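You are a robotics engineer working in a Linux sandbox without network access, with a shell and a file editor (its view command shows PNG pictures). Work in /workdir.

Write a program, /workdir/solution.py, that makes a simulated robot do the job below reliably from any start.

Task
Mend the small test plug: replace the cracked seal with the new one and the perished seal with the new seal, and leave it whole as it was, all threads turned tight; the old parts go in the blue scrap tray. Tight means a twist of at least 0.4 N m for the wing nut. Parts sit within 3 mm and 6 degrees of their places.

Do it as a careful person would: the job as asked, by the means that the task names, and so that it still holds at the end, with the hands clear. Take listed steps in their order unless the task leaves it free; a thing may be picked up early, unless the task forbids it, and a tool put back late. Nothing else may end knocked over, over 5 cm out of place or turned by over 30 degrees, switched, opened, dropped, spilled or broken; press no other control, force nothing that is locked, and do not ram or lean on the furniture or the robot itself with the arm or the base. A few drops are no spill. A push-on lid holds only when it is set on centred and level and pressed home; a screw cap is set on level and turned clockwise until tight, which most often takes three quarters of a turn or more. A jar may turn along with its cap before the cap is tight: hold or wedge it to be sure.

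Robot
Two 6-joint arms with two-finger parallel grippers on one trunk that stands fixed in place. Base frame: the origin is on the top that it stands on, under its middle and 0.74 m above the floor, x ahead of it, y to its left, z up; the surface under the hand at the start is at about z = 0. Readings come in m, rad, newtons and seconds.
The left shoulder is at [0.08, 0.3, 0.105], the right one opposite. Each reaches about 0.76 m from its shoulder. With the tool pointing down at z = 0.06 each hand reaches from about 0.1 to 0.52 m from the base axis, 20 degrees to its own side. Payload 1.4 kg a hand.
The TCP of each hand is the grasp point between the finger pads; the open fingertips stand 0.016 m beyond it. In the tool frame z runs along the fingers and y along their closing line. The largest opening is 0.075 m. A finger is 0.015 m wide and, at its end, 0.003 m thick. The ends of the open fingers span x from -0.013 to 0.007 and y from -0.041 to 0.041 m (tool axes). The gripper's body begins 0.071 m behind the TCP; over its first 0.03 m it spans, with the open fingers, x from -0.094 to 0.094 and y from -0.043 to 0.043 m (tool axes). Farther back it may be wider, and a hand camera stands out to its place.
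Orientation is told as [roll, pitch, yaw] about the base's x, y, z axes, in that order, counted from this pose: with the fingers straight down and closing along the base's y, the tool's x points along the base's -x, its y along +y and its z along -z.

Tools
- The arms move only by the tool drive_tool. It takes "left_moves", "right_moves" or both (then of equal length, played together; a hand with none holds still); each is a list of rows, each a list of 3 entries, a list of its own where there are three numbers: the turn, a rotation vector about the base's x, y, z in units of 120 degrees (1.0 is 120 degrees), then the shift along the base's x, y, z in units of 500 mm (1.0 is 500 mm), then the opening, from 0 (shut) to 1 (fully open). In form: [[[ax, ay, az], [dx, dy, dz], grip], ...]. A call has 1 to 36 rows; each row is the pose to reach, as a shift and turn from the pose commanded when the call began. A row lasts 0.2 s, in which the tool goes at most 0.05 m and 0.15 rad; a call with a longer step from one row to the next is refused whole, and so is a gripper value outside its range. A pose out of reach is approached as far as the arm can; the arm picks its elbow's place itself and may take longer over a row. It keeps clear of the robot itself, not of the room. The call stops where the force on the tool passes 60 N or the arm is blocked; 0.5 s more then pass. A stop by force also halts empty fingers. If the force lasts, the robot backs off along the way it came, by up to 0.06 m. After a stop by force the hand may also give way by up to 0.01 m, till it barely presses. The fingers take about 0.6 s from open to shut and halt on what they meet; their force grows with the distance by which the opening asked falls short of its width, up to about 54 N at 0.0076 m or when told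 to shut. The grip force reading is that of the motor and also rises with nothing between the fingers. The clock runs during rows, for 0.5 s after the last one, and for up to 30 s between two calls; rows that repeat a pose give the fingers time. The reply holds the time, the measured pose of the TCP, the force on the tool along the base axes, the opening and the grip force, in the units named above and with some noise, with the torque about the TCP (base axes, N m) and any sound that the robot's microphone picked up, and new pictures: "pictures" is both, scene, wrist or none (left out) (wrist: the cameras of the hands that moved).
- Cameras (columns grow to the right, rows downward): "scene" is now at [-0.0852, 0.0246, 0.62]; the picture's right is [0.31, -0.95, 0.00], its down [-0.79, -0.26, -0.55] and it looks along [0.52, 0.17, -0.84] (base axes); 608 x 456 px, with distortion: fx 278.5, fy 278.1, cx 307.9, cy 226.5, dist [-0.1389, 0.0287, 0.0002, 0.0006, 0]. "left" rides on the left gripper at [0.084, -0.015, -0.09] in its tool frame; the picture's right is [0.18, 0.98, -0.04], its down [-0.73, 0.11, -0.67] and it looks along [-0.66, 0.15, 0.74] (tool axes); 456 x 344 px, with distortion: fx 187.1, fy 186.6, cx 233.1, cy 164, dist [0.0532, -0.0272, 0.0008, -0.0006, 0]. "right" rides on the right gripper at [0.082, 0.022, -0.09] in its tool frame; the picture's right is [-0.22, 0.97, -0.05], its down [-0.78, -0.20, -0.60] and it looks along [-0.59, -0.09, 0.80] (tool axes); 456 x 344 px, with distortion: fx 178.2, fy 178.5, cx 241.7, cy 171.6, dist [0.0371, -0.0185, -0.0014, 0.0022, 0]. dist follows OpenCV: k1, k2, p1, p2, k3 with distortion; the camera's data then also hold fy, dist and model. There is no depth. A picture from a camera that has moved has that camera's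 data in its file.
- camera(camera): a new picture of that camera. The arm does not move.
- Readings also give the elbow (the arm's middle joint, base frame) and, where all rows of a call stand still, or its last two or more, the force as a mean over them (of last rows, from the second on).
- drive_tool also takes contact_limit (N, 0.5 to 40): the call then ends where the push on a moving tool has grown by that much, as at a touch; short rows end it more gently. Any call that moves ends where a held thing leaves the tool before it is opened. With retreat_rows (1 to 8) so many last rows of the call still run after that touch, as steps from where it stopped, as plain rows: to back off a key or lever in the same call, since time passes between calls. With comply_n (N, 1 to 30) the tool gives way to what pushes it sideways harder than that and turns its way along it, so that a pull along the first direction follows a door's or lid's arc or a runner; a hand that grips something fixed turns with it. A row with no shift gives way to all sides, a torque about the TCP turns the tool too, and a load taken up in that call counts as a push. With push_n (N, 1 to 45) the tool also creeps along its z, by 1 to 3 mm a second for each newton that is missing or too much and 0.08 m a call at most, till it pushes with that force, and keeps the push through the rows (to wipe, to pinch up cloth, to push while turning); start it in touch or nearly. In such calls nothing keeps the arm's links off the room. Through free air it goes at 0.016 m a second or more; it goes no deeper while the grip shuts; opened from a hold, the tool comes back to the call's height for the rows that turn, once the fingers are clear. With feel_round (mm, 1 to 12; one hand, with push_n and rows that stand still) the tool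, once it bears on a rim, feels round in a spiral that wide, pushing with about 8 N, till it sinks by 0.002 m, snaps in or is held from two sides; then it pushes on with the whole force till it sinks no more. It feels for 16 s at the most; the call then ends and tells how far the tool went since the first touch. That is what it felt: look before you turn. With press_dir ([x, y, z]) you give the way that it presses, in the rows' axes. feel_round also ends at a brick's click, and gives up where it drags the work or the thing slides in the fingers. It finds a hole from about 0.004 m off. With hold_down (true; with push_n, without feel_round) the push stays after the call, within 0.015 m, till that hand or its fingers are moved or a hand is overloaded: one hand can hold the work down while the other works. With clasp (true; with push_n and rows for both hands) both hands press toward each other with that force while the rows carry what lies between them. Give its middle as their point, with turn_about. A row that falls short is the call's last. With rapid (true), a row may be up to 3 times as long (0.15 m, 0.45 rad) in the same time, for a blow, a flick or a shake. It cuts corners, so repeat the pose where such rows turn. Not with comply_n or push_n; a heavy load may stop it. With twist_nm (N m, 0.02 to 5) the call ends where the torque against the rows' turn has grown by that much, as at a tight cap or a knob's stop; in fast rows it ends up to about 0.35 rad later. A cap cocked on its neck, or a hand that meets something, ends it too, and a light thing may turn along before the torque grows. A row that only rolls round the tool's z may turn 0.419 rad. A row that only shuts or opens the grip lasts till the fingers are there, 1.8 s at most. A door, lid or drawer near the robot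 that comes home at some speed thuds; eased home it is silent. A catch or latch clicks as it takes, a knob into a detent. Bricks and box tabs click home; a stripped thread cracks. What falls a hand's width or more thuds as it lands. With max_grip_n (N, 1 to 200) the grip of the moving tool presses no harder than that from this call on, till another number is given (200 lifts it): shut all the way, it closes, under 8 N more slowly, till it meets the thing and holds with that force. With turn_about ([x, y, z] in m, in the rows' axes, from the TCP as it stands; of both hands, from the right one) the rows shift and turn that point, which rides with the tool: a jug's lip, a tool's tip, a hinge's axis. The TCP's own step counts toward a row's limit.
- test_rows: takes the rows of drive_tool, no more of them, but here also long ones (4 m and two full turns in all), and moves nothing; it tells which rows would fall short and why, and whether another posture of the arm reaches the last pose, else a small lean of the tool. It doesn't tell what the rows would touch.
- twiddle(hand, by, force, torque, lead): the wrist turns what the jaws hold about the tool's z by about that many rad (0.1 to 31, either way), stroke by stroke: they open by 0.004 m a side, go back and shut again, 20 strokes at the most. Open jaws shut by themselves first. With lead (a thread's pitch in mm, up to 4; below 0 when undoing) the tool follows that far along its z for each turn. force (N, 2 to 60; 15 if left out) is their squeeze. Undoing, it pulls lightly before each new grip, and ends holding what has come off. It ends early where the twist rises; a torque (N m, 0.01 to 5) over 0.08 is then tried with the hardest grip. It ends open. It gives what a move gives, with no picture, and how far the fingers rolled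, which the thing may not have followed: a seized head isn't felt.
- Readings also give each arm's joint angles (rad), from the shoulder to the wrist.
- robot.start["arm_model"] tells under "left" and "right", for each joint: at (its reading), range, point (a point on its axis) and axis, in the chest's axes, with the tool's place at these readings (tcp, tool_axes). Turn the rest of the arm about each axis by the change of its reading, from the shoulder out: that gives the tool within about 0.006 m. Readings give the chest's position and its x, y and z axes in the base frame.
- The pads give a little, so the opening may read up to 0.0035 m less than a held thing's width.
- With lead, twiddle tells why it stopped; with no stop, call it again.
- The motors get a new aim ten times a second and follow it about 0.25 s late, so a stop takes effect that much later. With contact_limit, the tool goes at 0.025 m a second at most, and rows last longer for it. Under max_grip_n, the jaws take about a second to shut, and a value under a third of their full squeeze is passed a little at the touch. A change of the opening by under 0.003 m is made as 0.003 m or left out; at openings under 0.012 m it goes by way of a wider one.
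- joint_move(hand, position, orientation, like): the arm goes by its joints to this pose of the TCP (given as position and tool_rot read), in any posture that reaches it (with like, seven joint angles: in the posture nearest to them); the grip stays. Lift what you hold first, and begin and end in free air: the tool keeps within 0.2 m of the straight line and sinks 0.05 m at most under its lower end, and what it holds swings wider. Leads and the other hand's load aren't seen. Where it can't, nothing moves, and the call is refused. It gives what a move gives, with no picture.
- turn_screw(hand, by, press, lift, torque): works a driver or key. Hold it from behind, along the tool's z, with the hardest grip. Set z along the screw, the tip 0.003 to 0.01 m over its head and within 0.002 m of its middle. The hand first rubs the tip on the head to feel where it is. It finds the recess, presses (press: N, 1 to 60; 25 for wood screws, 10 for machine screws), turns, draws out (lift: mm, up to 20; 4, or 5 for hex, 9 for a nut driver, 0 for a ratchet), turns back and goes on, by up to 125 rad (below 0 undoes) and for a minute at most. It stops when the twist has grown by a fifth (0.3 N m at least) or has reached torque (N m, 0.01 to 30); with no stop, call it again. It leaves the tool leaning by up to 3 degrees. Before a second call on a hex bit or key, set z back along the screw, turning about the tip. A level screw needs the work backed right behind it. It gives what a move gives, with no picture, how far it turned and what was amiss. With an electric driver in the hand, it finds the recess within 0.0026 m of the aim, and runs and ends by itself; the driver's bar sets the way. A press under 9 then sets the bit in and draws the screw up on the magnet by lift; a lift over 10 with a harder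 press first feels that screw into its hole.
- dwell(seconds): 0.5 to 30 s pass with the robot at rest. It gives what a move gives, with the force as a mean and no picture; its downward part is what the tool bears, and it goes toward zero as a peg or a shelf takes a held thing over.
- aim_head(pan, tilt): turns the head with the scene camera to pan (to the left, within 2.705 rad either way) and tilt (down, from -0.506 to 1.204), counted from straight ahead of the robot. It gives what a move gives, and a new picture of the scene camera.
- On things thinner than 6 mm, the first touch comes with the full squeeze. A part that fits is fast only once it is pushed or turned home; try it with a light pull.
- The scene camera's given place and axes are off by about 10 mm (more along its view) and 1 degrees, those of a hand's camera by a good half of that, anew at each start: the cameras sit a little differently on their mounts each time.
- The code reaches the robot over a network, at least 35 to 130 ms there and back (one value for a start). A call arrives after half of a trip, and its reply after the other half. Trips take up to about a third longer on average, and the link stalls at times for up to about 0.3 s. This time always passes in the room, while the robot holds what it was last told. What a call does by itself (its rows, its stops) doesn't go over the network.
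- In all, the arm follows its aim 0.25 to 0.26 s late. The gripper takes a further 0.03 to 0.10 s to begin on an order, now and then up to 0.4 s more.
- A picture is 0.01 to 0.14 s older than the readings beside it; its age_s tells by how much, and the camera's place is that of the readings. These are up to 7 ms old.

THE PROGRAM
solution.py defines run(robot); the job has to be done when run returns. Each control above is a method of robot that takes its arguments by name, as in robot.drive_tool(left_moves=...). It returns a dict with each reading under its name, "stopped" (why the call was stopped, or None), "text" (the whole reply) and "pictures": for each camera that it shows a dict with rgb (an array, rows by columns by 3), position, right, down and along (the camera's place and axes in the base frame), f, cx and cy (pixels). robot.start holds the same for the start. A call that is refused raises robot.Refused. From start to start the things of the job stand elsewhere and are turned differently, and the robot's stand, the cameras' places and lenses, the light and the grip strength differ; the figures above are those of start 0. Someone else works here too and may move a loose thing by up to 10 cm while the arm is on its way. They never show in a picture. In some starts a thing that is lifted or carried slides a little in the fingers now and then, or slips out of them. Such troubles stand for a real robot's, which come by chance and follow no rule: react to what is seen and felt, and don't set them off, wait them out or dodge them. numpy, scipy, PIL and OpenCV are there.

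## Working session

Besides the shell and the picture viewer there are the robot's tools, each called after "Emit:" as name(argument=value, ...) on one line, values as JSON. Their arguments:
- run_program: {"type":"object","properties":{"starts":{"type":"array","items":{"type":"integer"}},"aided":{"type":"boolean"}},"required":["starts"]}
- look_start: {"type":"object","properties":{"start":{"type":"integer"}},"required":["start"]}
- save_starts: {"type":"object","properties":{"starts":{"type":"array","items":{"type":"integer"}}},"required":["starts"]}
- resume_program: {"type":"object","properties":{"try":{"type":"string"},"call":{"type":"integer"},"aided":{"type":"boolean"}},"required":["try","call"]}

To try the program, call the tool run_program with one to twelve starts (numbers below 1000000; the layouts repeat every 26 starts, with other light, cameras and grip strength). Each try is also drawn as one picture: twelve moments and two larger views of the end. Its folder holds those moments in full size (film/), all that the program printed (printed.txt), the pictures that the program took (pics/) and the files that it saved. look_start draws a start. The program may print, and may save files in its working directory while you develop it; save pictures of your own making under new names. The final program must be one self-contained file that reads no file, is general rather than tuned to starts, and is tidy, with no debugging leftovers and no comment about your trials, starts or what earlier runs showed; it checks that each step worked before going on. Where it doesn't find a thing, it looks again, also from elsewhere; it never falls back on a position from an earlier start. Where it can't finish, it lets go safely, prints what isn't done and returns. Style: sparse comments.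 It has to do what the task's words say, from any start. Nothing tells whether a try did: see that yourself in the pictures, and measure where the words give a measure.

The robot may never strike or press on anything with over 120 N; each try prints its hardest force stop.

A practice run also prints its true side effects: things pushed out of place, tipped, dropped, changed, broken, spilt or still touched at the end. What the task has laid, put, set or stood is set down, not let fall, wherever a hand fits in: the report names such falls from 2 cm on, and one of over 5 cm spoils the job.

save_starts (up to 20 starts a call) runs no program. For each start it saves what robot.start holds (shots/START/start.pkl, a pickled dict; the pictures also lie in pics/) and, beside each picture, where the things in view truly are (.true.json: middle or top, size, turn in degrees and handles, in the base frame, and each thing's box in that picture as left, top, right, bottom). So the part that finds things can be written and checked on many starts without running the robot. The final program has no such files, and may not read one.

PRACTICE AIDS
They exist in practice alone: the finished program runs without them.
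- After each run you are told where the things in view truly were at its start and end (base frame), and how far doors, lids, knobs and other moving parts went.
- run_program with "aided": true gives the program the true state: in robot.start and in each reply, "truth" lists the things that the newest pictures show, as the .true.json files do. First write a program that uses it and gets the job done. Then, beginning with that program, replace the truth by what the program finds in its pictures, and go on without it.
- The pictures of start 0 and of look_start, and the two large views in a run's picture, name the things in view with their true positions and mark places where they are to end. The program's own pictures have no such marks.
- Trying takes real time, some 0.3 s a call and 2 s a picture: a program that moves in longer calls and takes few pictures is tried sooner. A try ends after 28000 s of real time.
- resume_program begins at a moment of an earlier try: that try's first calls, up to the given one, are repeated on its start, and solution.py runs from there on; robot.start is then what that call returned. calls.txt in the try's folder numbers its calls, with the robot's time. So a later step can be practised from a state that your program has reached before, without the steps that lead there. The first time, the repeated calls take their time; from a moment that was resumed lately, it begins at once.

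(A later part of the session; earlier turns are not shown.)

```bash
cd /workdir && ls && wc -l src/*.py && cat mk.sh build.sh && cat src/dev.py
```

```text
build.sh
mk.sh
pics
runs
shots
solution.py
src
start0
tools
view
   196 src/arm.py
    76 src/arm0.py
    36 src/base0.py
    45 src/dev.py
    22 src/e1.py
    26 src/e2.py
    17 src/e3.py
    36 src/e4.py
    50 src/e5.py
    36 src/e6.py
    18 src/e7.py
   160 src/geo.py
   399 src/hands.py
   510 src/job.py
    81 src/loc0.py
    79 src/scene.py
    64 src/see0.py
   295 src/sight.py
   295 src/survey.py
  2441 total
./build.sh geo dev survey sight scene arm hands job
sed -i "s/^DROP_RATE = .*/DROP_RATE = ${1:-0.0}/" solution.py
python3 -c "import ast;ast.parse(open('/workdir/solution.py').read())"
#!/bin/bash
# usage: build.sh file...   (joins src files into solution.py)
cd /workdir/src; for f in "$@"; do grep -v -E '^from (geo|survey|see0|arm0|sight|arm|scene|job|hands) import' $f.py; done > ../solution.py
import pickle as _pk, builtins as _bi
_LOG = open("trace.txt", "w")
_R = []
def dbg(*a):
    with np.printoptions(precision=2, suppress=True, linewidth=250, legacy="1.25"):
        _bi.print(_R[0].n, *[round(float(x), 3) if isinstance(x, (float, np.floating)) else x for x in a], file=_LOG, flush=True)
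def truth(name):
    name = "new seal" if "new" in name else name
    return [(t["centre"], t.get("yaw"), t.get("tilt")) for t in _R[0].truth if t["name"] == name and "centre" in t]
DROP_RATE = 0.0
class Rec:
    job = None
    def inject(s, kw):
        job = s.job
        if not job or not job.held or DROP_RATE == 0: return None
        key = job.arm.name + "_moves"; rows = kw[key]; part = job.held
        if not hasattr(s.__class__, "rng"): s.__class__.rng = np.random.default_rng(int(s.start["pictures"]["scene"]["rgb"].sum())); s.__class__.drops = []
        from_plug = norm((job.arm.pose.p - job.bench.plug)[:2])
        topple = part.kind == "nut" and from_plug > 0.12 and 0.04 < job.arm.pose.p[2] < 0.07 and "topple" not in s.drops
        if not topple and (len(rows) < 4 or s.drops.count(part.name) > 1 or s.rng.random() > DROP_RATE * min(len(rows), 16) / 16): return None
        g, z = rows[0][2], [0, 0, 0]
        if topple:
            s.drops.append("topple")
            axis = rz(job.arm.azimuth(job.arm.pose.p) + s.rng.uniform(-0.8, 0.8)) @ [0, -1.15 / 2.094, 0]
            out = [[(axis * i / 9).tolist(), [0, 0, 0.012 * i], g] for i in range(1, 10)]
            s._r.drive_tool(**{key: out + [out[-1][:2] + [1.0]] * 3 + [r[:2] + [1.0] for r in out[::-1]] + [[z, z, 1.0]]})
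        else:
            s.drops.append(part.name)
            s._r.drive_tool(**{key: rows[:s.rng.integers(1, len(rows) + 1)]})
            s._r.drive_tool(**{key: [[z, z, min(g + 0.2, 1)]]})
        out = dict(s._r.drive_tool(**{key: [[z, z, g]] * 2}))
        out["stopped"] = "the held thing left the tool"; s.truth = out.get("truth", s.truth)
        dbg("DROP", part.name, "topple" * int(topple), out[job.arm.name + "_position"], truth(part.name))
        return out
    def __init__(s, robot):
        s._r = robot; s._f = open("log.pkl", "wb"); s.n = 0; s.start = robot.start; s.Refused = robot.Refused; s.tag = ""; s.truth = []
        _pk.dump(("start", {}, robot.start, ""), s._f); _R.append(s)
    def __getattr__(s, name):
        def f(**kw):
            out = (name == "drive_tool" and s.inject(kw)) or getattr(s._r, name)(**kw); s.n += 1; s.truth = out.get("truth", s.truth)
            _pk.dump((name, kw, {k: v for k, v in out.items() if k != "arm_model"}, s.tag), s._f); s._f.flush()
            extra = [l[:200] for l in out["text"].split("\n") if not l.startswith(("left_", "right_", "t:", "chest", "head", "every row", "taken", "left joints allow", "right joints allow"))]
            if extra and name != "camera": dbg("      >>", name, *extra)
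            return out
        return f
```

```bash
cd /workdir && cat src/job.py
```

```text
from hands import *


PITCH = 0.002
LOOSE = 0.1125          # a nut whose foot is higher than this may be off its thread
TIGHT = 0.7             # N m
PRESS = 0.006           # aiming this much too low keeps a loose nut down on the stem


class Repair(Hands):
    def __init__(self, robot):
        super().__init__(robot)
        self.main = self.nut = self.tilt = self.rolls = self.thread_end = None

    def on_axis(self, z):
        return np.r_[self.bench.plug[:2], z]

    @property
    def azimuth(self):
        return self.main.azimuth(self.bench.plug)

    @property
    def roll(self):
        return wrap(heading(self.main.pose) - self.azimuth)

    # Taking stock

    def find_plug(self):
        for arm in self.arms:
            above = arm.polar(max(arm.radius(arm.pose.p) - 0.04, 0.2), self.homes[arm], 0.18)
            arm.move(arm.leaned(grasp(above, self.homes[arm], 0.0)), 0.03)
            arm.move(self.home(arm), 0.03)
        for pan in (0.1, 0.5, -0.3, 0.9, -0.7):
            view = self.scene(pan)
            self.bench.plug = spot_plug(view)
            if self.bench.plug is not None:
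                self.bench.note_tray(view)
                self.bench.note_wood(view)
                self.bench.note_tall(view)
                return view
        raise Trouble("the test plug can't be found")

    def measure_stem(self, views):
        rough = self.bench.plug
        places = [min(found, key=lambda p: norm(p - rough)) for found in (red_things(v, STEM) for v in views) if found]
        if len(places) < 3:
            return None
        guess = Pose(p=np.r_[np.median(places, 0)[:2], 0.105])
        nut, fit = fit_nut(views, guess, 1.0, [0.008, 0.008, 0.005, 0, 0, 0.1], HALF_TURN)
        best = None, 3.0
        for z in np.arange(0.9, 1.11, 0.04) * STEM:
            bores = [find_bore(view, np.r_[nut.p[:2], z], 0.005)[0] for view in views]
            top, misses = meet([(view.pose.p, bore - view.pose.p) for view, bore in zip(views, bores)])
            agreement = (1 / (1 + (misses / 0.0007) ** 2)).sum() * (norm((top - nut.p)[:2]) < 0.004)
            if fit > 0.1 and agreement > best[1]:
                best = top, agreement
        dbg("stem", best, nut.p * 1e3, fit)
        return best[0]

    def take_stock(self):
        overview, bench = self.find_plug(), self.bench
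        self.arm = self.main = min(self.arms, key=lambda arm: arm.radius(bench.plug))
        top = self.measure_stem(self.survey(bench.plug))
        if top is None:
            top = self.measure_stem(self.survey(bench.plug))
        if top is None:
            raise Trouble("the plug's stem can't be made out")
        self.scene_shift = top - overview.on_level(overview.pixels(bench.plug), top[2])
        overview.pose.p += self.scene_shift
        self.bench = bench = Bench()
        bench.plug, self.scale = top, top[2] / STEM
        bench.note_tray(*self.main.survey.views[::-1], overview)
        for view in self.main.survey.views:
            bench.note_wood(view)
        bench.note_tall(overview)

        stack = (("cracked seal", "old seal", 0.06), ("yellow spacer", "spacer", 0.0724),
                 ("perished seal", "old seal", 0.0824), ("pressure plate", "plate", 0.0949), ("wing nut", "nut", 0.1049))
        self.parts = [Part(*row, self.scale) for row in stack]
        self.nut = self.parts[-1]
        for name, seat in (("lower new seal", 0.06), ("upper new seal", 0.0824)):
            part = Part(name, "new seal", seat, self.scale, fitted=False)
            for view in [overview] + self.main.survey.views[-6:]:
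                pose, doubt = self.sight(view, part, 0.5)
                if doubt < 0.12:
                    part.pose = pose
                    break
            else:
                self.search(part)
            self.parts.append(part)
        if bench.tray is None:
            self.find_tray()

        self.use(self.main)
        above = self.on_axis(top[2] + 0.019)
        self.tilt = next((t for t in np.arange(0, 0.6, 0.04) if self.main.beyond(grasp(above, self.azimuth, t)) <= 0), None)
        if self.tilt is None:
            raise Trouble("the plug is out of reach")
        self.rolls = [next(roll for roll in side * np.arange(2.1, -1, -0.05)
                           if self.main.leaned(grasp(self.on_axis(top[2]), self.azimuth + roll + side * 0.04, 0.0), 0.4))
                      for side in (-1, 1)]
        dbg("stock", self.main.name, self.scale, self.tilt, self.rolls, bench.tray.p * 1e3)

    def find_tray(self):
        if not any(self.bench.note_tray(view) for view in self.outlooks(self.bench.tray and self.bench.tray.p)):
            raise Trouble("the scrap tray can't be found")

    def follow_stem(self, view):
        """The plug has play in its socket, so its stem is sighted afresh."""
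        top, contrast = find_bore(view, self.bench.plug, 0.004)
        dbg("   bore", (top - self.bench.plug) * 1e3, contrast)
        if contrast > 0.2 and norm(top - self.bench.plug) < 0.0035:
            self.bench.plug = self.bench.plug + 0.6 * (top - self.bench.plug)
        return contrast > 0.12

    def ring_on_stem(self, part):
        """Looks for a ring on top of the stack, at its seat or above; its pose, or None."""
        self.use(self.main)
        top = self.bench.plug[2]
        self.main.grip(SPAN)
        view = self.look_from(self.on_axis(top + 0.018), 0.0, self.tilt)
        sighted = self.follow_stem(view)
        shaft = np.vstack([circle(0.0085 * self.scale, z) for z in (part.seat + part.height + 0.004, top)])
        rings = Rings(view, view.outline(self.on_axis(0.0) + shaft))
        fits = [rings.fit(Pose(p=self.on_axis(z)), part, [0.0006, 0.0006, 0, 0, 0, 0])
                for z in np.r_[part.seat, part.seat - 0.0112 * self.scale, np.arange(part.seat + 0.005, top, 0.004)]]
        scores = [score - 30 * max(norm((pose.p - self.bench.plug)[:2]) - 0.002, 0) for pose, score in fits]
        scores[0] += 0.02
        best = int(np.argmax(scores))
        dbg("   on stem", part.name, np.array(scores[:4]), best, rings.kind(fits[best][0], part), (fits[best][0].p - self.bench.plug)[:2] * 1e3)
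        if scores[best] < 0.35 and not sighted:
            raise Trouble("the plug no longer stands in its socket")
        return fits[best][0] if best != 1 and scores[best] > 0.4 else None

    # The nut

    def nut_grip(self, z, roll):
        pose = self.main.leaned(grasp(self.on_axis(z + 0.0035 + tip_depth(self.tilt)), self.azimuth + roll, self.tilt))
        if pose is None:
            raise Slipped("the nut is out of reach")
        return pose

    def see_nut(self, z):
        """Corrects the reckoned height of the nut; also gives the roll of the hand that matches its wings."""
        view = self.main.look()
        pose, fit = fit_nut([view], Pose(p=self.on_axis(z)), self.scale, [0, 0, 0.003, 0, 0, 0.1], HALF_TURN)
        pose, fit = fit_nut([view], pose, self.scale, [0.0005, 0.0005, 0, 0, 0, 0.03])
        dbg("   nut", (pose.p - self.on_axis(self.nut.seat)) * 1e3, wrap(logr(pose.R)[2] - self.azimuth, np.pi) * 57.3, fit, truth("wing nut"))
        if fit < 0.1:
            raise Slipped("the wing nut isn't on the stem")
        z = np.clip(z, pose.p[2], pose.p[2] + 0.003)
        return np.clip(z, self.nut.seat, self.bench.plug[2] - 0.002), wrap(logr(pose.R)[2] - self.azimuth, np.pi)

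    def reach_round_nut(self):
        """Brings the open fingers down beside the nut, where they can pass round its wings."""
        self.use(self.main)
        self.main.grip(SPAN)
        self.plug_top = self.bench.plug[2] + self.nut.height - 0.004
        self.travel(grasp(self.on_axis(self.plug_top + 0.012), self.azimuth, self.tilt))
        self.main.move(self.nut_grip(self.plug_top - 0.003, 0.0), within=0.0015)
        z, _ = self.see_nut(self.nut.seat)
        self.main.move(self.nut_grip(z, 0.0), 0.008, within=0.001)
        return self.see_nut(z)

    def sweep(self, z, roll, lead=0.0, step=0.13, **options):
        """Rolls the hand round the stem."""
        start = self.roll
        turns = np.linspace(0, roll - start, int(abs(roll - start) / step) + 2)[1:]
        poses = [self.nut_grip(z + lead * turn / (2 * np.pi), start + turn) for turn in turns]
        return self.main.follow(poses, **options)

    def take_hub(self, z, wings, way, force):
        """Grips the nut's hub with as much of the wrist's travel left as can be, for a turn that way."""
        low, high = self.rolls
        roll = low - 0.2 + (wings - low + 0.2) % np.pi if way > 0 else high + 0.2 - (high + 0.2 - wings) % np.pi
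        roll = np.clip(roll, low, high)
        if self.sweep(z, roll):
            raise Slipped("the hand can't pass round the nut")
        self.main.move(self.nut_grip(z, roll), within=0.001)
        self.main.grip(self.nut.grip, force)
        if abs(self.main.gap - 2 * self.nut.radius) > 0.004:
            raise Slipped("the fingers missed the nut's hub")
        return roll

    def release_nut(self, z):
        self.main.grip(SPAN)
        self.main.move(self.nut_grip(z, self.roll), within=0.0015)
        return self.see_nut(z)

    def press(self, z):
        return PRESS if z > (LOOSE - 0.001) * self.scale else 0.001

    def on_thread(self, z):
        """Pulls lightly at the gripped nut, and lowers it again if it stays down or the plug comes along."""
        arm = self.main
        before = arm.look(free=False)
        lift = 0.015 - arm.move(arm.leaned(raised(arm.pose, 0.015)), 0.004)[2]
        dbg("   lifted", z * 1e3, lift * 1e3, truth("wing nut"), truth("test plug body"))
        stack = self.on_axis(0.0) + np.vstack([circle(0.027, 0.065), circle(0.027, 0.105)]) * self.scale
        if lift > 0.005 and left_behind(before, arm.look(free=False), stack):
            return False
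        arm.move(self.nut_grip(z - PRESS, self.roll), 0.004)
        return True

    def unscrew(self):
        """Runs the nut off its thread and keeps hold of it."""
        arm, lead, top = self.main, PITCH * self.scale, self.bench.plug[2]
        z, wings = self.reach_round_nut()
        reckoned, stiff = z, True
        for _ in range(30):
            start = self.take_hub(z, wings, 1, 200.0 if stiff or z < self.nut.seat + 0.001 else 22.0)
            stiff = self.sweep(z - self.press(z), np.pi / 2, lead)
            rise = lead * (self.roll - start) / (2 * np.pi)
            z, reckoned = min(z + rise, top - 0.002), reckoned + rise
            dbg("   run", z * 1e3, reckoned * 1e3, truth("wing nut"))
            in_hand = arm.pose.inv() @ Pose(rz(heading(arm.pose) + wings - start), self.on_axis(z))
            if not stiff and max(z, reckoned) > LOOSE * self.scale and not self.on_thread(z):
                self.thread_end = z
                self.close_on(self.nut, arm.pose @ in_hand)
                return
            z, wings = self.release_nut(z)
        raise Trouble("the wing nut doesn't come off")

    def screw_down(self):
        """Runs the nut down until it bears, then twists it tight; tells whether it is."""
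        arm, lead = self.main, PITCH * self.scale
        z, wings = self.reach_round_nut()
        bears, heights = False, []
        for _ in range(30):
            start = self.take_hub(z, wings, -1, 200.0 if bears else 22.0)
            if bears:
                tight = self.sweep(z - 0.001, max(start - 0.85, self.rolls[0]), step=0.025, twist_nm=TIGHT)
                dbg("   tighten", start, wrap(heading(arm.pose) - self.azimuth), tight, arm.read("torque"))
                before, (z, wings) = wings, self.release_nut(z)
                if tight and "torque" in tight and abs(wrap(wings - before, np.pi)) < 0.06:
                    return True
                bears = bool(tight)
                continue
            stop = self.sweep(z - self.press(z), -np.pi / 2, lead, twist_nm=0.25)
            dbg("   run", start, wrap(heading(arm.pose) - self.azimuth), stop, arm.read("torque"))
            z, wings = self.release_nut(max(z - 0.5 * lead, self.nut.seat))
            bears = bool(stop) and z < self.nut.seat + 0.003
            heights.append(z)
            if len(heights) > 5 and z > max(heights[-6] - 0.002, self.nut.seat + 0.003):
                break
        return False

    # Taking apart and putting together

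    def lift_off(self, part):
        """Draws the topmost part off the stem."""
        arm, top = self.main, self.bench.plug[2]
        if part is self.nut:
            self.unscrew()
        else:
            self.loosen_ring(part)
        roll = heading(arm.pose @ self.in_hand) - self.azimuth
        arm.move(arm.leaned(self.holding_at(self.on_axis(top + 0.009), roll)), 0.006, within=0.0015)
        self.check_held()
        part.fitted, self.plug_top = False, top

    def loosen_ring(self, part):
        """Grips a ring and makes sure that the plug stays in its socket as the ring rises."""
        arm = self.main
        pose = self.ring_on_stem(part) or Pose(p=self.on_axis(part.seat))
        grip = grasp(pose.p + UP * (0.0018 + tip_depth(self.tilt)), self.azimuth, self.tilt)
        arm.move(grip, within=0.0008)
        self.close_on(part, pose)
        lift = 0.011 - arm.move(raised(grip, 0.011), 0.003)[2]
        view = arm.look(free=False)
        stayed, risen = (find_bore(view, self.bench.plug + UP * rise, 0.002)[1] for rise in (0.0, lift))
        dbg("   follows", part.name, lift * 1e3, stayed, risen)
        if lift < 0.003 or risen > stayed + 0.08:
            arm.move(raised(grip, -PRESS), 0.003)
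            self.let_go(None)
            raise Slipped(f"the {part.name} sticks to the plug")

    def lay_aside(self, part):
        if part.fitted:
            self.lift_off(part)
            self.set_down(self.main)
        return True

    def scrap(self, part):
        bench = self.bench
        if part in self.scrapped():
            return True
        arm = min(self.arms, key=lambda arm: max(arm.radius(bench.tray.p), 0.45) - 0.03 * (arm is self.main))
        if part.fitted:
            self.lift_off(part)
        else:
            self.pick_up(part, arm, [float(np.clip(3 * (arm.radius(bench.tray.p) - 0.45), 0, 0.3))])
        if self.arm is not arm:
            self.set_down(arm)
            return False
        for _ in range(4):
            self.look_into_tray()
            place = self.place_in_tray()
            if place is None:
                continue
            self.travel(raised(self.laying_at(*place), 0.045))
            view = self.look()
            if sample(wood_mask(view), view.pixels(place[0] + circle(0.036, 0.02))).mean() < 0.15 and self.lower(*place):
                if part not in self.look_into_tray():
                    raise Slipped(f"the {part.name} isn't seen in the tray")
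                return True
        self.set_down(self.main)
        return False

    def scrapped(self):
        return [part for part in self.parts if part.kind == "old seal" and not part.fitted
                and part is not self.held and self.bench.from_tray(part.pose.p) < -0.01]

    def look_into_tray(self):
        """Sights the tray afresh; returns the old seals that are seen in it."""
        arm, bench = self.arm, self.bench
        scrapped = self.scrapped()
        for _ in range(3):
            before = bench.tray.p
            view = self.look_from(arm.polar(np.clip(arm.radius(before) - 0.04, 0.2, 0.5), arm.azimuth(before), 0.15))
            if not bench.note_tray(view):
                self.find_tray()
                self.use(arm)
            if norm(bench.tray.p - before) < 0.03:
                break
            for part in scrapped:
                part.pose = Pose(p=part.pose.p + bench.tray.p - before)
        rings = [pose for pose, score in Rings(view).search(bench.tray.p + UP * TRAY_FLOOR, 0.07, self.parts[0])
                 if score > 0.42 and bench.from_tray(pose.p) < -0.015]
        dbg("   in tray", bench.tray.p * 1e3, bench.tray_size * 1e3, [p.p * 1e3 for p in rings], truth("blue scrap tray"))
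        seen = []
        while rings and len(seen) < len(scrapped):
            part, pose = min(((part, pose) for part in scrapped if part not in seen for pose in rings),
                             key=lambda pair: norm(pair[0].pose.p - pair[1].p))
            part.pose = pose
            rings.remove(pose)
            seen.append(part)
        return seen

    def place_in_tray(self):
        """A free place in the tray and a roll of the hand that keeps the fingers off its walls."""
        arm, bench = self.arm, self.bench
        spots = bench.tray(box(np.linspace(-0.044, 0.044, 9), np.linspace(-0.02, 0.02, 5), (TRAY_FLOOR + 0.0015,)))
        piles = [part.pose.p + UP * (part.height + 0.002) for part in self.scrapped()]
        options = []
        for foot in list(spots) + piles:
            for roll in (0.0, 0.7, -0.7, 1.4, -1.4):
                pose = self.laying_at(foot, roll)
                if pose is None:
                    continue
                under = next((part for part in self.scrapped() if foot[2] > part.height), None)
                hard = self.clearance([pose, raised(pose, 0.02)], 2 * self.held.radius + 0.01, under)[0].min()
                lean = np.arccos(min((pose @ self.in_hand).R[2, 2], 1.0))
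                cost = 0.1 * abs(roll) + 100 * max(0.012 - hard, 0) + 3 * (hard < -0.002) + 2 * lean + 150 * foot[2]
                cost += 10 * max(0.2 - arm.radius(foot), 0) + 30 * max(0.032 - abs(bench.tray.inv()(foot)[0]), 0)
                options.append((cost, foot, roll, pose))
        for cost, foot, roll, pose in sorted(options, key=lambda option: option[0])[:60]:
            if arm.leaned(raised(pose, 0.045), 0.3) and arm.admits(pose):
                dbg("   tray", bench.tray.inv()(foot) * 1e3, roll, cost, np.arccos(min((pose @ self.in_hand).R[2, 2], 1.0)))
                return foot, roll
        return None

    def put_on(self, part):
        arm, top = self.main, self.bench.plug[2]
        if part.fitted:
            return True
        if not self.held and not self.pick_up(part, arm, [self.tilt]):
            self.set_down(arm)
            return False
        self.travel(self.holding_at(self.on_axis(top + 0.012)))
        view, _ = self.check_held()
        offset = arm.pose.p - view.tool.p

        def held_at(z):
            pose = arm.leaned(self.holding_at(self.on_axis(z) + offset), 0.15)
            if pose is None:
                raise Slipped(f"the {part.name} hangs askew")
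            return pose

        arm.move(held_at(top + 0.003), 0.004, within=0.0006)
        left = arm.move(held_at(max(self.thread_end, top - 0.008) if part is self.nut else top - 0.012), 0.003)
        slide = self.check_held()[1]
        dbg("   entered", left * 1e3, slide * 1e3, truth(part.name), truth("test plug body"))
        if left[2] < -0.007 or slide > 0.004:
            raise Slipped(f"the {part.name} caught on the stem")
        if part is not self.nut:
            arm.move(held_at(part.seat), 0.008, within=0.0015)
        elif not self.start_thread():
            self.leave_plug()
            return False
        self.let_go(Pose(p=self.on_axis(0.0)))
        part.fitted = True
        self.leave_plug()
        if part is not self.nut and not self.seat(part):
            raise Slipped(f"the {part.name} isn't on its seat")
        return True

    def start_thread(self):
        """Presses the held nut on the stem and turns it; tells whether the thread has taken it."""
        z = self.thread_end - PRESS
        self.main.move(self.nut_grip(z, self.roll), 0.004)
        self.sweep(z, max(self.rolls[0], -2.0), twist_nm=0.3)
        if self.on_thread(self.thread_end):
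            return True
        self.thread_end -= 0.002
        return False

    def seat(self, part):
        """Tells whether a ring lies on its seat, after pushing down whatever may hang on the stem."""
        arm = self.main
        for push in (True, True, False):
            pose = self.ring_on_stem(part)
            if pose and pose.p[2] < part.seat + 0.003:
                return True
            if push:
                arm.grip(0.03 * self.scale)
                arm.move(grasp(self.bench.plug + UP * 0.018, self.azimuth, self.tilt), within=0.001)
                level = part.seat + part.height + tip_depth(self.tilt) - 0.004
                arm.follow([grasp(self.on_axis(level), self.azimuth, self.tilt)], pace=0.005, contact_limit=20.0)
                self.leave_plug()
        return False

    def tighten(self, nut):
        if not nut.fitted and not self.put_on(nut):
            return False
        tight = self.screw_down()
        self.leave_plug()
        if not tight:
            self.lay_aside(nut)
        return tight

    def leave_plug(self):
        """Draws the hand straight up if it is round the plug."""
        hold = self.arm.pose(HOLD)
        if norm((hold - self.bench.plug)[:2]) < 0.03:
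            if not self.held:
                self.arm.grip(SPAN)
            nut_on = self.nut.fitted and not self.held
            self.plug_top = self.bench.plug[2] + (self.nut.height - 0.004) * nut_on
            self.rise(max(self.plug_top + 0.018 - hold[2], 0.0))

    def recover(self, part):
        """After a failed step: frees the hand and finds out where the part now is."""
        self.leave_plug()
        if self.held:
            self.check_held()
            part.fitted = False
            self.set_down(self.arm)
            return
        self.rise(max(0.06 - self.arm.pose.p[2], 0.0))
        if part is self.nut:
            try:
                self.reach_round_nut()
                part.fitted = True
            except Slipped:
                part.fitted = False
            self.leave_plug()
        else:
            part.fitted = self.seat(part)
        if not part.fitted:
            self.search(part)

    def insist(self, step, part):
        failure = None
        for _ in range(10):
            try:
                if failure:
                    self.recover(part)
                    failure = None
                if step(part):
                    return
            except Slipped as error:
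                dbg("SLIPPED", error, truth(part.name))
                failure = error
        raise Trouble(str(failure or f"the {part.name} won't go where it belongs"))

    def steps(self):
        cracked, spacer, perished, plate, nut, lower, upper = self.parts
        return ([(self.scrap if part.soft else self.lay_aside, part) for part in (nut, plate, perished, spacer, cracked)]
                + [(self.put_on, part) for part in (lower, spacer, upper, plate, nut)] + [(self.tighten, nut)])

    def stand_clear(self):
        if self.arm is None:
            return
        try:
            if self.nut:
                self.leave_plug()
            if self.held:
                self.set_down(self.arm)
            self.rest()
        except Trouble as error:
            print(f"The hand could not be drawn back: {error}.")


def run(robot):
    robot = Rec(robot)  # dbg
    repair, left = Repair(robot), None
    robot.job = repair  # dbg
    try:
        repair.take_stock()
        left = repair.steps()
        while left:
            dbg("STEP", left[0][0].__name__, left[0][1].name)
            repair.insist(*left[0])
            left.pop(0)
        print("The plug is mended and tight, and the old seals are in the scrap tray.")
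    except (Trouble, robot.Refused) as error:
        undone = [f"{step.__name__.replace('_', ' ')} the {part.name}" for step, part in left or []]
        print(f"Stopped: {error}. Not done: {', '.join(undone) or 'the whole repair'}.")
    repair.stand_clear()
```

```bash
cd /workdir && cat src/hands.py
```

```text
from scene import *
from arm import *


class Part:
    """A part of the plug; its seat is the height of its foot on the plug."""

    SIZES = {"nut": (0.015, 0.032), "plate": (0.0248, 0.01), "spacer": (0.0238, 0.01),
             "old seal": (0.025, 0.01245), "new seal": (0.025, 0.01245)}

    def __init__(self, name, kind, seat, scale, fitted=True):
        self.name, self.kind, self.seat, self.fitted = name, kind, seat * scale, fitted
        self.radius, self.height = np.array(self.SIZES[kind]) * scale
        self.soft, self.hole = kind.endswith("seal"), 0.0097 * scale
        self.chamfer = (0.002 if self.soft else 0.0005) * scale
        self.grip = 2 * self.radius - (0.005 if self.soft else 0.0095)      # never so narrow as to seize the stem
        self.pose = None        # where it was last seen lying loose

    @property
    def toppled(self):
        return self.pose.R[2, 2] < 0


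class Hands:
    """Finds, picks up, carries and sets down the loose parts."""

    TILTS = (0.0, 0.15, 0.3, 0.45, 0.57, -0.2, -0.4, -0.57)
    # Balls (x, y, z, radius) that cover the hand behind its fingertips.
    BODY = np.array([[x, 0.0, -0.105, 0.043] for x in (-0.05, -0.01)] + [[0.085, 0.0, -0.1, 0.03]]
                    + [[x, side * y, z, r] for side in (-1, 1)
                       for x, y, z, r in ((-0.005, 0.042, -0.018, 0.01), (-0.015, 0.048, -0.045, 0.017),
                                          (-0.04, 0.04, -0.08, 0.025))])

    def __init__(self, robot):
        self.rig = Rig(robot)
        self.arms = [Arm(self.rig, name) for name in ("left", "right")]
        self.homes = {arm: arm.azimuth(arm.pose.p) for arm in self.arms}
        self.bench, self.parts = Bench(), []
        self.scale, self.plug_top, self.scene_shift = 1.0, 0.155, np.zeros(3)
        self.arm = self.held = self.in_hand = self.looked_in_hand = None

    # Moving about

    def clearance(self, poses, gap, ignore=None):
        """Distance of the hand from known things, and from places that are only better avoided."""
        tips = [[0.0, side * (gap / 2 + 0.002), 0.011, 0.005] for side in (-1, 1)]
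        load = [[*p, 0.012] for p in self.in_hand(circle(0.017, 0.01, 6))] if self.held else []
        balls = np.vstack([tips + load, self.BODY])
        points, r = np.array([pose(balls[:, :3]) for pose in poses]), balls[:, 3]
        z, bench = points[..., 2], self.bench

        def outside(distance, top):
            return np.where((distance > 0) & (z > top), np.hypot(distance, z - top), np.maximum(distance, z - top)) - r

        def column(centre, radius, top):
            return outside(np.linalg.norm(points[..., :2] - centre[:2], axis=2) - radius, top)

        hard = [column(bench.plug, 0.03, self.plug_top), outside(np.abs(bench.from_tray(points)), 0.032),
                np.where(r > 0.02, z - r, 1.0)]
        hard += [column(part.pose.p, 0.028, part.pose.p[2] + part.height) for part in self.parts
                 if part.pose and not part.fitted and part not in (ignore, self.held)]
        tall = bench.at(bench.from_tall, points) - r + 0.3 * z - 0.005
        soft = [column(bench.plug, 0.07, 0.008), np.maximum(tall, 0.15 * tall - 0.01)]
        soft += [np.linalg.norm(points - other.pose.p - UP * 0.1, axis=2) - r - 0.11
                 for other in self.arms if norm(other.pose.p - poses[0].p) > 0.1 and other is not self.arm]
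        return np.min(hard, (0, 2)), np.min(soft, (0, 2))

    def travel(self, goal):
        """Swings the hand to a pose by the lowest way that keeps clear of things."""
        arm = self.arm
        start, goal = arm.pose, arm.leaned(goal)
        if goal is None:
            raise Slipped("a place is out of reach")
        ways = [[goal]]
        low = max(start.p[2], goal.p[2])
        for z in [low] + [z for z in (0.11, 0.17, 0.205) if z > low + 0.005]:
            ways.append([arm.leaned(raised(pose, z - pose.p[2])) for pose in (start, goal)] + [goal])
        middle = (arm.azimuth(start.p) + arm.azimuth(goal.p)) / 2
        ways += [[ways[1][0], arm.leaned(grasp(arm.polar(0.22, middle, low), middle, 0.0)), ways[1][1], goal]]
        best = None
        for way in ways:
            if any(pose is None for pose in way):
                continue
            corners = [arm.q] + [arm.solve(pose) for pose in way]
            angles = np.vstack([np.linspace(a, b, int(np.abs((b - a) / [0.08, 0.1, 0.1, 0.12, 0.12, 0.12]).max()) + 2)[1:]
                                for a, b in zip(corners, corners[1:])])
            hard, soft = self.clearance([arm.survey.tool(q) for q in angles], arm.gap)
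            cost = len(angles) + (np.maximum(0.025 - hard, 0) ** 2 / 3e-5 + np.maximum(0.02 - soft, 0) ** 2 / 1e-4).sum()
            cost += 1000 * (hard < 0.002).sum()
            if best is None or cost < best[0]:
                best = cost, angles
        arm.swing(best[1])

    def home(self, arm):
        return arm.leaned(grasp(arm.polar(0.19, self.homes[arm], 0.18), self.homes[arm], 0.0))

    def rest(self):
        if self.arm:
            self.travel(self.home(self.arm))

    def use(self, arm):
        if arm is not self.arm:
            self.rest()
            self.arm = arm
        if not arm.survey.settled:
            self.survey()

    def look(self):
        """A view past whatever the hand holds."""
        load = self.in_hand(np.vstack([circle(0.031, z) for z in (-0.002, self.held.height + 0.002)])) if self.held else None
        return self.arm.look(load=load)

    def look_from(self, point, roll=0.0, tilt=0.0):
        self.travel(grasp(point, self.arm.azimuth(point) + roll, tilt))
        return self.look()

    def scene(self, pan=0.1):
        view = View(self.rig.call("aim_head", pan=pan, tilt=1.0)["pictures"]["scene"])
        view.hidden = robot_mask(view, [arm.links() for arm in self.arms])
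        view.pose.p += self.scene_shift
        return view

    def survey(self, target=None):
        """Calibrates the arm from views of bare wood, then from views round a target, which it returns."""
        arm, bench = self.arm, self.bench
        bare = cv2.blur(bench.wood.astype(np.float32), (41, 41)) + np.minimum(bench.from_tall - 0.1, 0) * 5
        bare -= 3 * np.abs(arm.radius(bench.GRID) - 0.27) + 0.5 * np.abs(bench.GRID[..., 1] - 0.7 * arm.chain.foot[1])
        bare[bench.near(bench.plug, 0.18) | (bench.GRID[..., 0] < 0.15) | (arm.radius(bench.GRID) < 0.23)] = -9
        spot = bench.GRID.reshape(-1, 3)[bare.argmax()]
        for z in (0.18, 0.125, 0.065):
            self.look_from(spot + UP * z)
        centre, z = (spot, 0.15) if target is None else (target, 0.18)
        radius, azimuth = arm.radius(centre), arm.azimuth(centre)
        views = [self.look_from(arm.polar(max(radius - back, 0.19), azimuth, z), roll)
                 for back, roll in ((0.06, 0.0), (0.02, 0.8), (0.01, 1.5), (0.01, 0.0), (0.02, -0.8), (0.01, -1.5))]
        arm.survey.settle()
        for other in self.arms:
            if other is not arm and other.survey.settled:
                arm.survey.align_to(other.survey)
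        dbg("survey", arm.name, spot, arm.survey.x * np.r_[[1e3] * 3, [57.3] * 9, 1e3, 57.3, 57.3], [v.agreed for v in arm.survey.views], len(arm.survey.tips))
        return views

    # Finding

    def sight(self, view, part, half):
        """The likeliest pose of a loose part in a view, and the doubt about it."""
        near = self.bench.floor(part.pose.p if part.pose else np.array([0.3, 0.0]))
        if part.kind == "nut":
            places = [p for p in red_things(view, 0.015) if norm(p - near) < 1.4 * half]
            found = [(*fit_loose_nut(view, self.bench.floor(p), self.scale), "nut")
                     for p in sorted(places, key=lambda p: norm(p - near))[:4]]
        else:
            rings = Rings(view)
            found = [(pose, score, rings.kind(pose, part))
                     for pose, score in rings.search(near, half, part, 8 if half < 0.2 else 20)]
        on_plug = view.outline(self.bench.plug * [1, 1, 0] + np.vstack([circle(0.02, 0.02), circle(0.02, 0.105 * self.scale)]))
        best = None, np.inf
        for pose, score, kind in found:
            taken = any(o is not part and o.pose and not o.fitted and norm((o.pose.p - pose.p)[:2]) < 0.035
                        for o in self.parts)
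            if score < 0.42 or taken or sample(on_plug, view.pixels(pose.p[None] + UP * 0.01))[0] > 0.5:
                continue
            wood = sample(wood_mask(view) | view.hidden, view.pixels(pose(circle(0.045)))).mean()
            doubt = 1.5 * max(0.6 - score, 0) + 0.3 * max(0.5 - wood, 0) + 0.13 * (kind != part.kind)
            doubt += 0.3 * (self.bench.at(self.bench.from_tall, pose.p) < -0.03)
            if part.pose:
                moved = norm((pose.p - near)[:2])
                doubt += moved - 0.25 * (moved < 0.006)
            dbg("   sight", part.name, pose.p * 1e3, score, kind, float(wood), float(doubt))
            if doubt < best[1]:
                best = pose, doubt
        return best

    def outlooks(self, near=None):
        """Views from more and more places."""
        if near is not None and self.arm.radius(near) < 0.5:
            for roll in (0.0, 1.2, -1.2):
                radius = np.clip(self.arm.radius(near), 0.22, 0.42)
                yield self.look_from(self.arm.polar(radius, self.arm.azimuth(near), 0.175), roll)
        self.rest()
        yield self.scene()
        for arm in sorted(self.arms, key=lambda arm: arm is not self.arm)[:1 if self.held else 2]:
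            for radius, turn in ((0.24, 0.0), (0.24, 0.9), (0.38, 0.9), (0.4, 0.45), (0.4, 0.0), (0.35, -0.45)):
                point = arm.polar(radius, -turn * np.sign(arm.chain.foot[1]), 0.175)
                if self.bench.at(self.bench.from_tall, point) > 0.04:
                    self.use(arm)
                    yield self.look_from(point)
        self.rest()
        yield self.scene(0.6)
        yield self.scene(-0.5)

    def search(self, part):
        best = None, 0.5
        for view in self.outlooks(part.pose.p if part.pose else None):
            best = min(best, self.sight(view, part, 0.5), key=lambda sighting: sighting[1])
            if best[1] < 0.24:
                break
        if best[0] is None:
            raise Trouble(f"the {part.name} can't be found")
        part.pose = best[0]

    # Gripping

    def plan_grip(self, arm, part, tilts):
        """The best way for an arm to grip a loose part: its cost, the tool's pose and its tilt."""
        foot, azimuth, R = part.pose.p, arm.azimuth(part.pose.p), part.pose.R
        ways = [(tilt, roll) for tilt in tilts for roll in np.arange(-2.0, 2.01, 0.4)]
        if part.toppled:
            foot, roll = self.bench.floor(part.pose(UP * 0.023)), np.arctan2(R[1, 2], R[0, 2]) - azimuth
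            ways = [(-0.55, wrap(roll)), (0.55, wrap(roll + np.pi))]
        elif part.kind == "nut":
            roll = wrap(np.arctan2(R[1, 0], R[0, 0]) - azimuth, np.pi)
            ways = [(tilt, roll - turn) for tilt in tilts for turn in (0.0, np.pi * np.sign(roll))]
        options = []
        for tilt, roll in ways:
            pose = grasp(foot + UP * (0.0015 + tip_depth(tilt)), azimuth + roll, tilt)
            hard, soft = np.min(self.clearance([pose, raised(pose, 0.04)], 0.068, part), 1)
            cost = 0.15 * abs(roll) + 0.5 * abs(tilt) + 40 * max(0.02 - hard, 0) + 20 * max(0.02 - soft, 0)
            options.append((cost + 2 * (hard < 0.003), pose, tilt))
        for cost, pose, tilt in sorted(options, key=lambda option: option[0]) if arm.radius(foot) < 0.66 else []:
            if max(arm.beyond(pose), arm.beyond(raised(pose, 0.025))) <= 0 and arm.admits(pose, arm is not self.arm):
                return cost + 3 * max(arm.radius(foot) - 0.45, 0), pose, tilt
        return np.inf, None, None

    def close_on(self, part, pose):
        """Grips the part that lies at a pose between the fingers."""
        arm = self.arm
        arm.grip(part.grip, 20.0 if part.soft else 30.0)
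        view = arm.look(free=False)
        in_hand = view.tool.inv() @ pose
        if part.kind != "nut":
            in_hand = view.tool.inv() @ Pose(rz(heading(view.tool)), pose.p)
        elif in_hand.R[1, 1] < 0:
            in_hand = in_hand @ Pose(rz(np.pi))
        in_hand.p[1] = 0.0
        self.held, self.in_hand = part, in_hand
        self.looked_in_hand = self.see_held(view, in_hand)
        dbg("   closed", part.name, arm.gap * 1e3, arm.read("finger_force"), in_hand.p * 1e3, self.looked_in_hand.p * 1e3)

    def see_held(self, view, guess):
        """The pose of the held part in the tool's frame."""
        part, steps = self.held, [0.0015, 0.0005, 0.0015, 0, 0.04, 0]
        squash = max(2 * part.radius - view.gap, 0.0) * part.soft
        if part.kind == "nut":
            pose, score = fit_nut([view], view.tool @ guess, self.scale, steps[:5] + [0.04])
        else:
            rings = Rings(view)
            starts = [guess @ Pose(p=[x, 0, z]) for x, z in ((0, 0), (0, -0.003), (0, -0.006), (0, 0.003), (0, 0.006))]
            pose, score = max((rings.fit(view.tool @ start, part, steps, squash) for start in starts),
                              key=lambda fit: fit[1])
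        dbg("   held", part.name, score, (view.tool.inv() @ pose).minus(guess) * np.repeat([1e3, 57.3], 3), view.gap * 1e3, self.arm.read("finger_force"))
        felt = self.arm.read("finger_force") > 1.0 and (part.soft or abs(view.gap - 2 * part.radius) < 0.005)
        if not felt and (score < 0.42 or not part.soft):
            self.held, part.pose = None, Pose(p=view.tool(HOLD) * [1, 1, 0])
            raise Slipped(f"the {part.name} isn't in the hand")
        return view.tool.inv() @ pose if score > 0.36 else guess

    def check_held(self):
        """Follows any slide of the held part; returns the view and how far it slid."""
        view = self.arm.look()
        seen = self.see_held(view, self.looked_in_hand)
        marks = circle(0.02, 0.005, 4)
        moved = view.pixels(view.tool(seen(marks))) - view.pixels(view.tool(self.looked_in_hand(marks)))
        slide = np.linalg.norm(moved, axis=1).max() / view.lens.f[0] * norm(view.pose.p - view.tool(HOLD))
        if slide > 0.0012:
            dbg("   SLID", slide * 1e3)
            self.in_hand, self.looked_in_hand = seen @ self.looked_in_hand.inv() @ self.in_hand, seen
        return view, slide

    def holding_at(self, foot, roll=0.0):
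        """The tool's pose that holds the part level, with its foot at a point."""
        return Pose(rz(self.arm.azimuth(foot) + roll), foot) @ self.in_hand.inv()

    def laying_at(self, foot, roll):
        """The same for a place where the hand may have to lean; None if it is out of reach."""
        level = self.holding_at(foot, roll)
        pose = self.arm.leaned(level, 0.45)
        if pose is None:
            return None
        return self.arm.leaned(raised(pose, self.held.radius * norm(pose.minus(level)[3:])))

    def rise(self, height):
        self.arm.move(self.arm.leaned(raised(self.arm.pose, height)) or self.arm.pose, 0.01)

    def let_go(self, pose):
        part = self.held
        for beyond in (-0.0018, 0.0014) if part.soft else ():       # rubber is eased, lest it jump
            self.arm.grip(2 * part.radius + beyond, 20.0)
        self.arm.grip(2 * part.radius + 0.01)
        self.held, part.pose = None, pose

    def pick_up(self, part, arm, tilts):
        """Lifts a loose part, with this arm and one of these tilts if it can; tells whether it could."""
        if part.pose is None:
            self.search(part)
        for _ in range(10):
            holder, (cost, pose, tilt) = arm, self.plan_grip(arm, part, tilts)
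            if cost > 1.2:
                for other in self.arms:
                    plan = self.plan_grip(other, part, self.TILTS)
                    if plan[0] + 0.3 < cost:
                        holder, (cost, pose, tilt) = other, plan
            if pose is None:
                raise Trouble(f"the {part.name} is out of reach")
            dbg("pick", part.name, holder.name, part.pose.p * 1e3, cost, tilt, wrap(heading(pose) - holder.azimuth(pose.p)))
            if holder is not self.arm:
                self.use(holder)
                continue
            holder.grip(SPAN if part.toppled else 0.068)
            self.travel(raised(pose, 0.045))
            seen, doubt = self.sight(holder.look(), part, 0.14)
            if doubt > 0.24:
                self.search(part)
                continue
            shift, part.pose, before = seen.p - part.pose.p, seen, part.pose
            turn = wrap(logr(seen.R @ before.R.T)[2], np.pi) * (part.kind == "nut")
            if norm(shift) > 0.012 or abs(turn) > 0.12:
                continue
            pose = grasp(pose(HOLD) + shift, heading(pose) + turn, tilt)
            holder.move(raised(pose, 0.022))
            blocked = holder.move(pose, 0.008, within=0.001)[2] < -0.005
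            seen, doubt = self.sight(holder.look(free=False), part, 0.02)
            if blocked or not seen or norm(seen.p - part.pose.p) > 0.005:
                self.rise(0.045)
            elif part.toppled:
                self.stand_up(part, tilt)
            else:
                self.close_on(part, seen)
                self.rise(0.04)
                self.check_held()
                on_wood = min(norm((seen.p - self.bench.plug)[:2]) - 0.08, self.bench.from_tray(seen.p)) > 0
                return holder is arm and tilt in tilts and on_wood
        raise Trouble(f"the {part.name} can't be gripped")

    def stand_up(self, nut, tilt):
        """Takes a toppled nut by its wing tips and tips it so far that it settles on its foot."""
        arm, end = self.arm, -0.85 * np.sign(tilt)
        arm.grip(0.05 * self.scale, 20.0)
        self.rise(0.05)
        lean = TOPPLED - abs(end - tilt)
        height = (0.024 * np.cos(lean) + 0.015 * np.sin(lean)) * self.scale + 0.001
        nut.pose = None
        for spot in self.free_spots(arm):
            for roll in (0.0, 1.5, -1.5):
                pose = grasp(spot + UP * height, arm.azimuth(spot) + roll, end)
                clear = self.clearance([pose], SPAN)[0][0] > 0.003
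                if clear and max(arm.beyond(pose), arm.beyond(raised(pose, 0.04))) <= 0 and arm.admits(pose):
                    nut.pose = Pose(p=spot)
                    self.travel(raised(pose, 0.04))
                    arm.move(pose, 0.006, within=0.0015)
                    arm.grip(SPAN)
                    self.rise(0.04)
                    return
        raise Trouble("there is no room to stand the wing nut up")

    def free_spots(self, taker):
        """Bare places where the working arm can leave a part for the taker, the best first."""
        bench = self.bench
        grid, cost = bench.GRID, 60 * np.maximum(0.055 - bench.room, 0) + 15 * np.maximum(0.1 - bench.from_tall, 0)
        away = np.linalg.norm(grid[..., :2] - bench.plug[:2], axis=2)
        cost += 2 * away + 60 * np.maximum(0.135 - away, 0) + 60 * np.maximum(0.075 - bench.from_tray(grid), 0)
        cost += 30 * np.maximum(0.14 - grid[..., 0], 0)
        for arm in {self.arm, taker}:
            cost += 30 * np.maximum(0.215 - arm.radius(grid), 0) + 15 * np.maximum(arm.radius(grid) - 0.38, 0)
        for part in self.parts:
            if part.pose and not part.fitted and part is not self.held:
                cost += 80 * np.maximum(0.09 - np.linalg.norm(grid[..., :2] - part.pose.p[:2], axis=2), 0)
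        for _ in range(12):
            spot = grid.reshape(-1, 3)[cost.argmin()]
            dbg("   spot", spot * 1e3, float(cost.min()))
            cost[bench.near(spot, 0.025)] = np.inf
            yield spot

    def lower(self, foot, roll):
        """Lowers the held part onto a level place under it and lets go, unless something is in the way."""
        self.check_held()
        pose = self.laying_at(foot, roll)
        if pose is None or self.arm.move(pose, 0.006, within=0.0012)[2] < -0.006:
            self.rise(0.03)
            return False
        self.let_go(Pose(rz(self.arm.azimuth(foot) + roll), foot))
        self.rise(0.045)
        return True

    def set_down(self, taker):
        arm, part = self.arm, self.held
        for spot in self.free_spots(taker):
            for roll in (0.0, 0.8, -0.8):
                pose = self.holding_at(spot, roll)
                if arm.beyond(pose) <= 0 and arm.admits(pose):
                    self.travel(raised(pose, 0.035))
                    if not self.lower(spot, roll):
                        break
                    seen, doubt = self.sight(arm.look(), part, 0.05)
                    if doubt > 0.24:
                        raise Slipped(f"the {part.name} isn't where it was set down")
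                    part.pose = seen
                    return
        raise Trouble(f"there is no room for the {part.name}")
```

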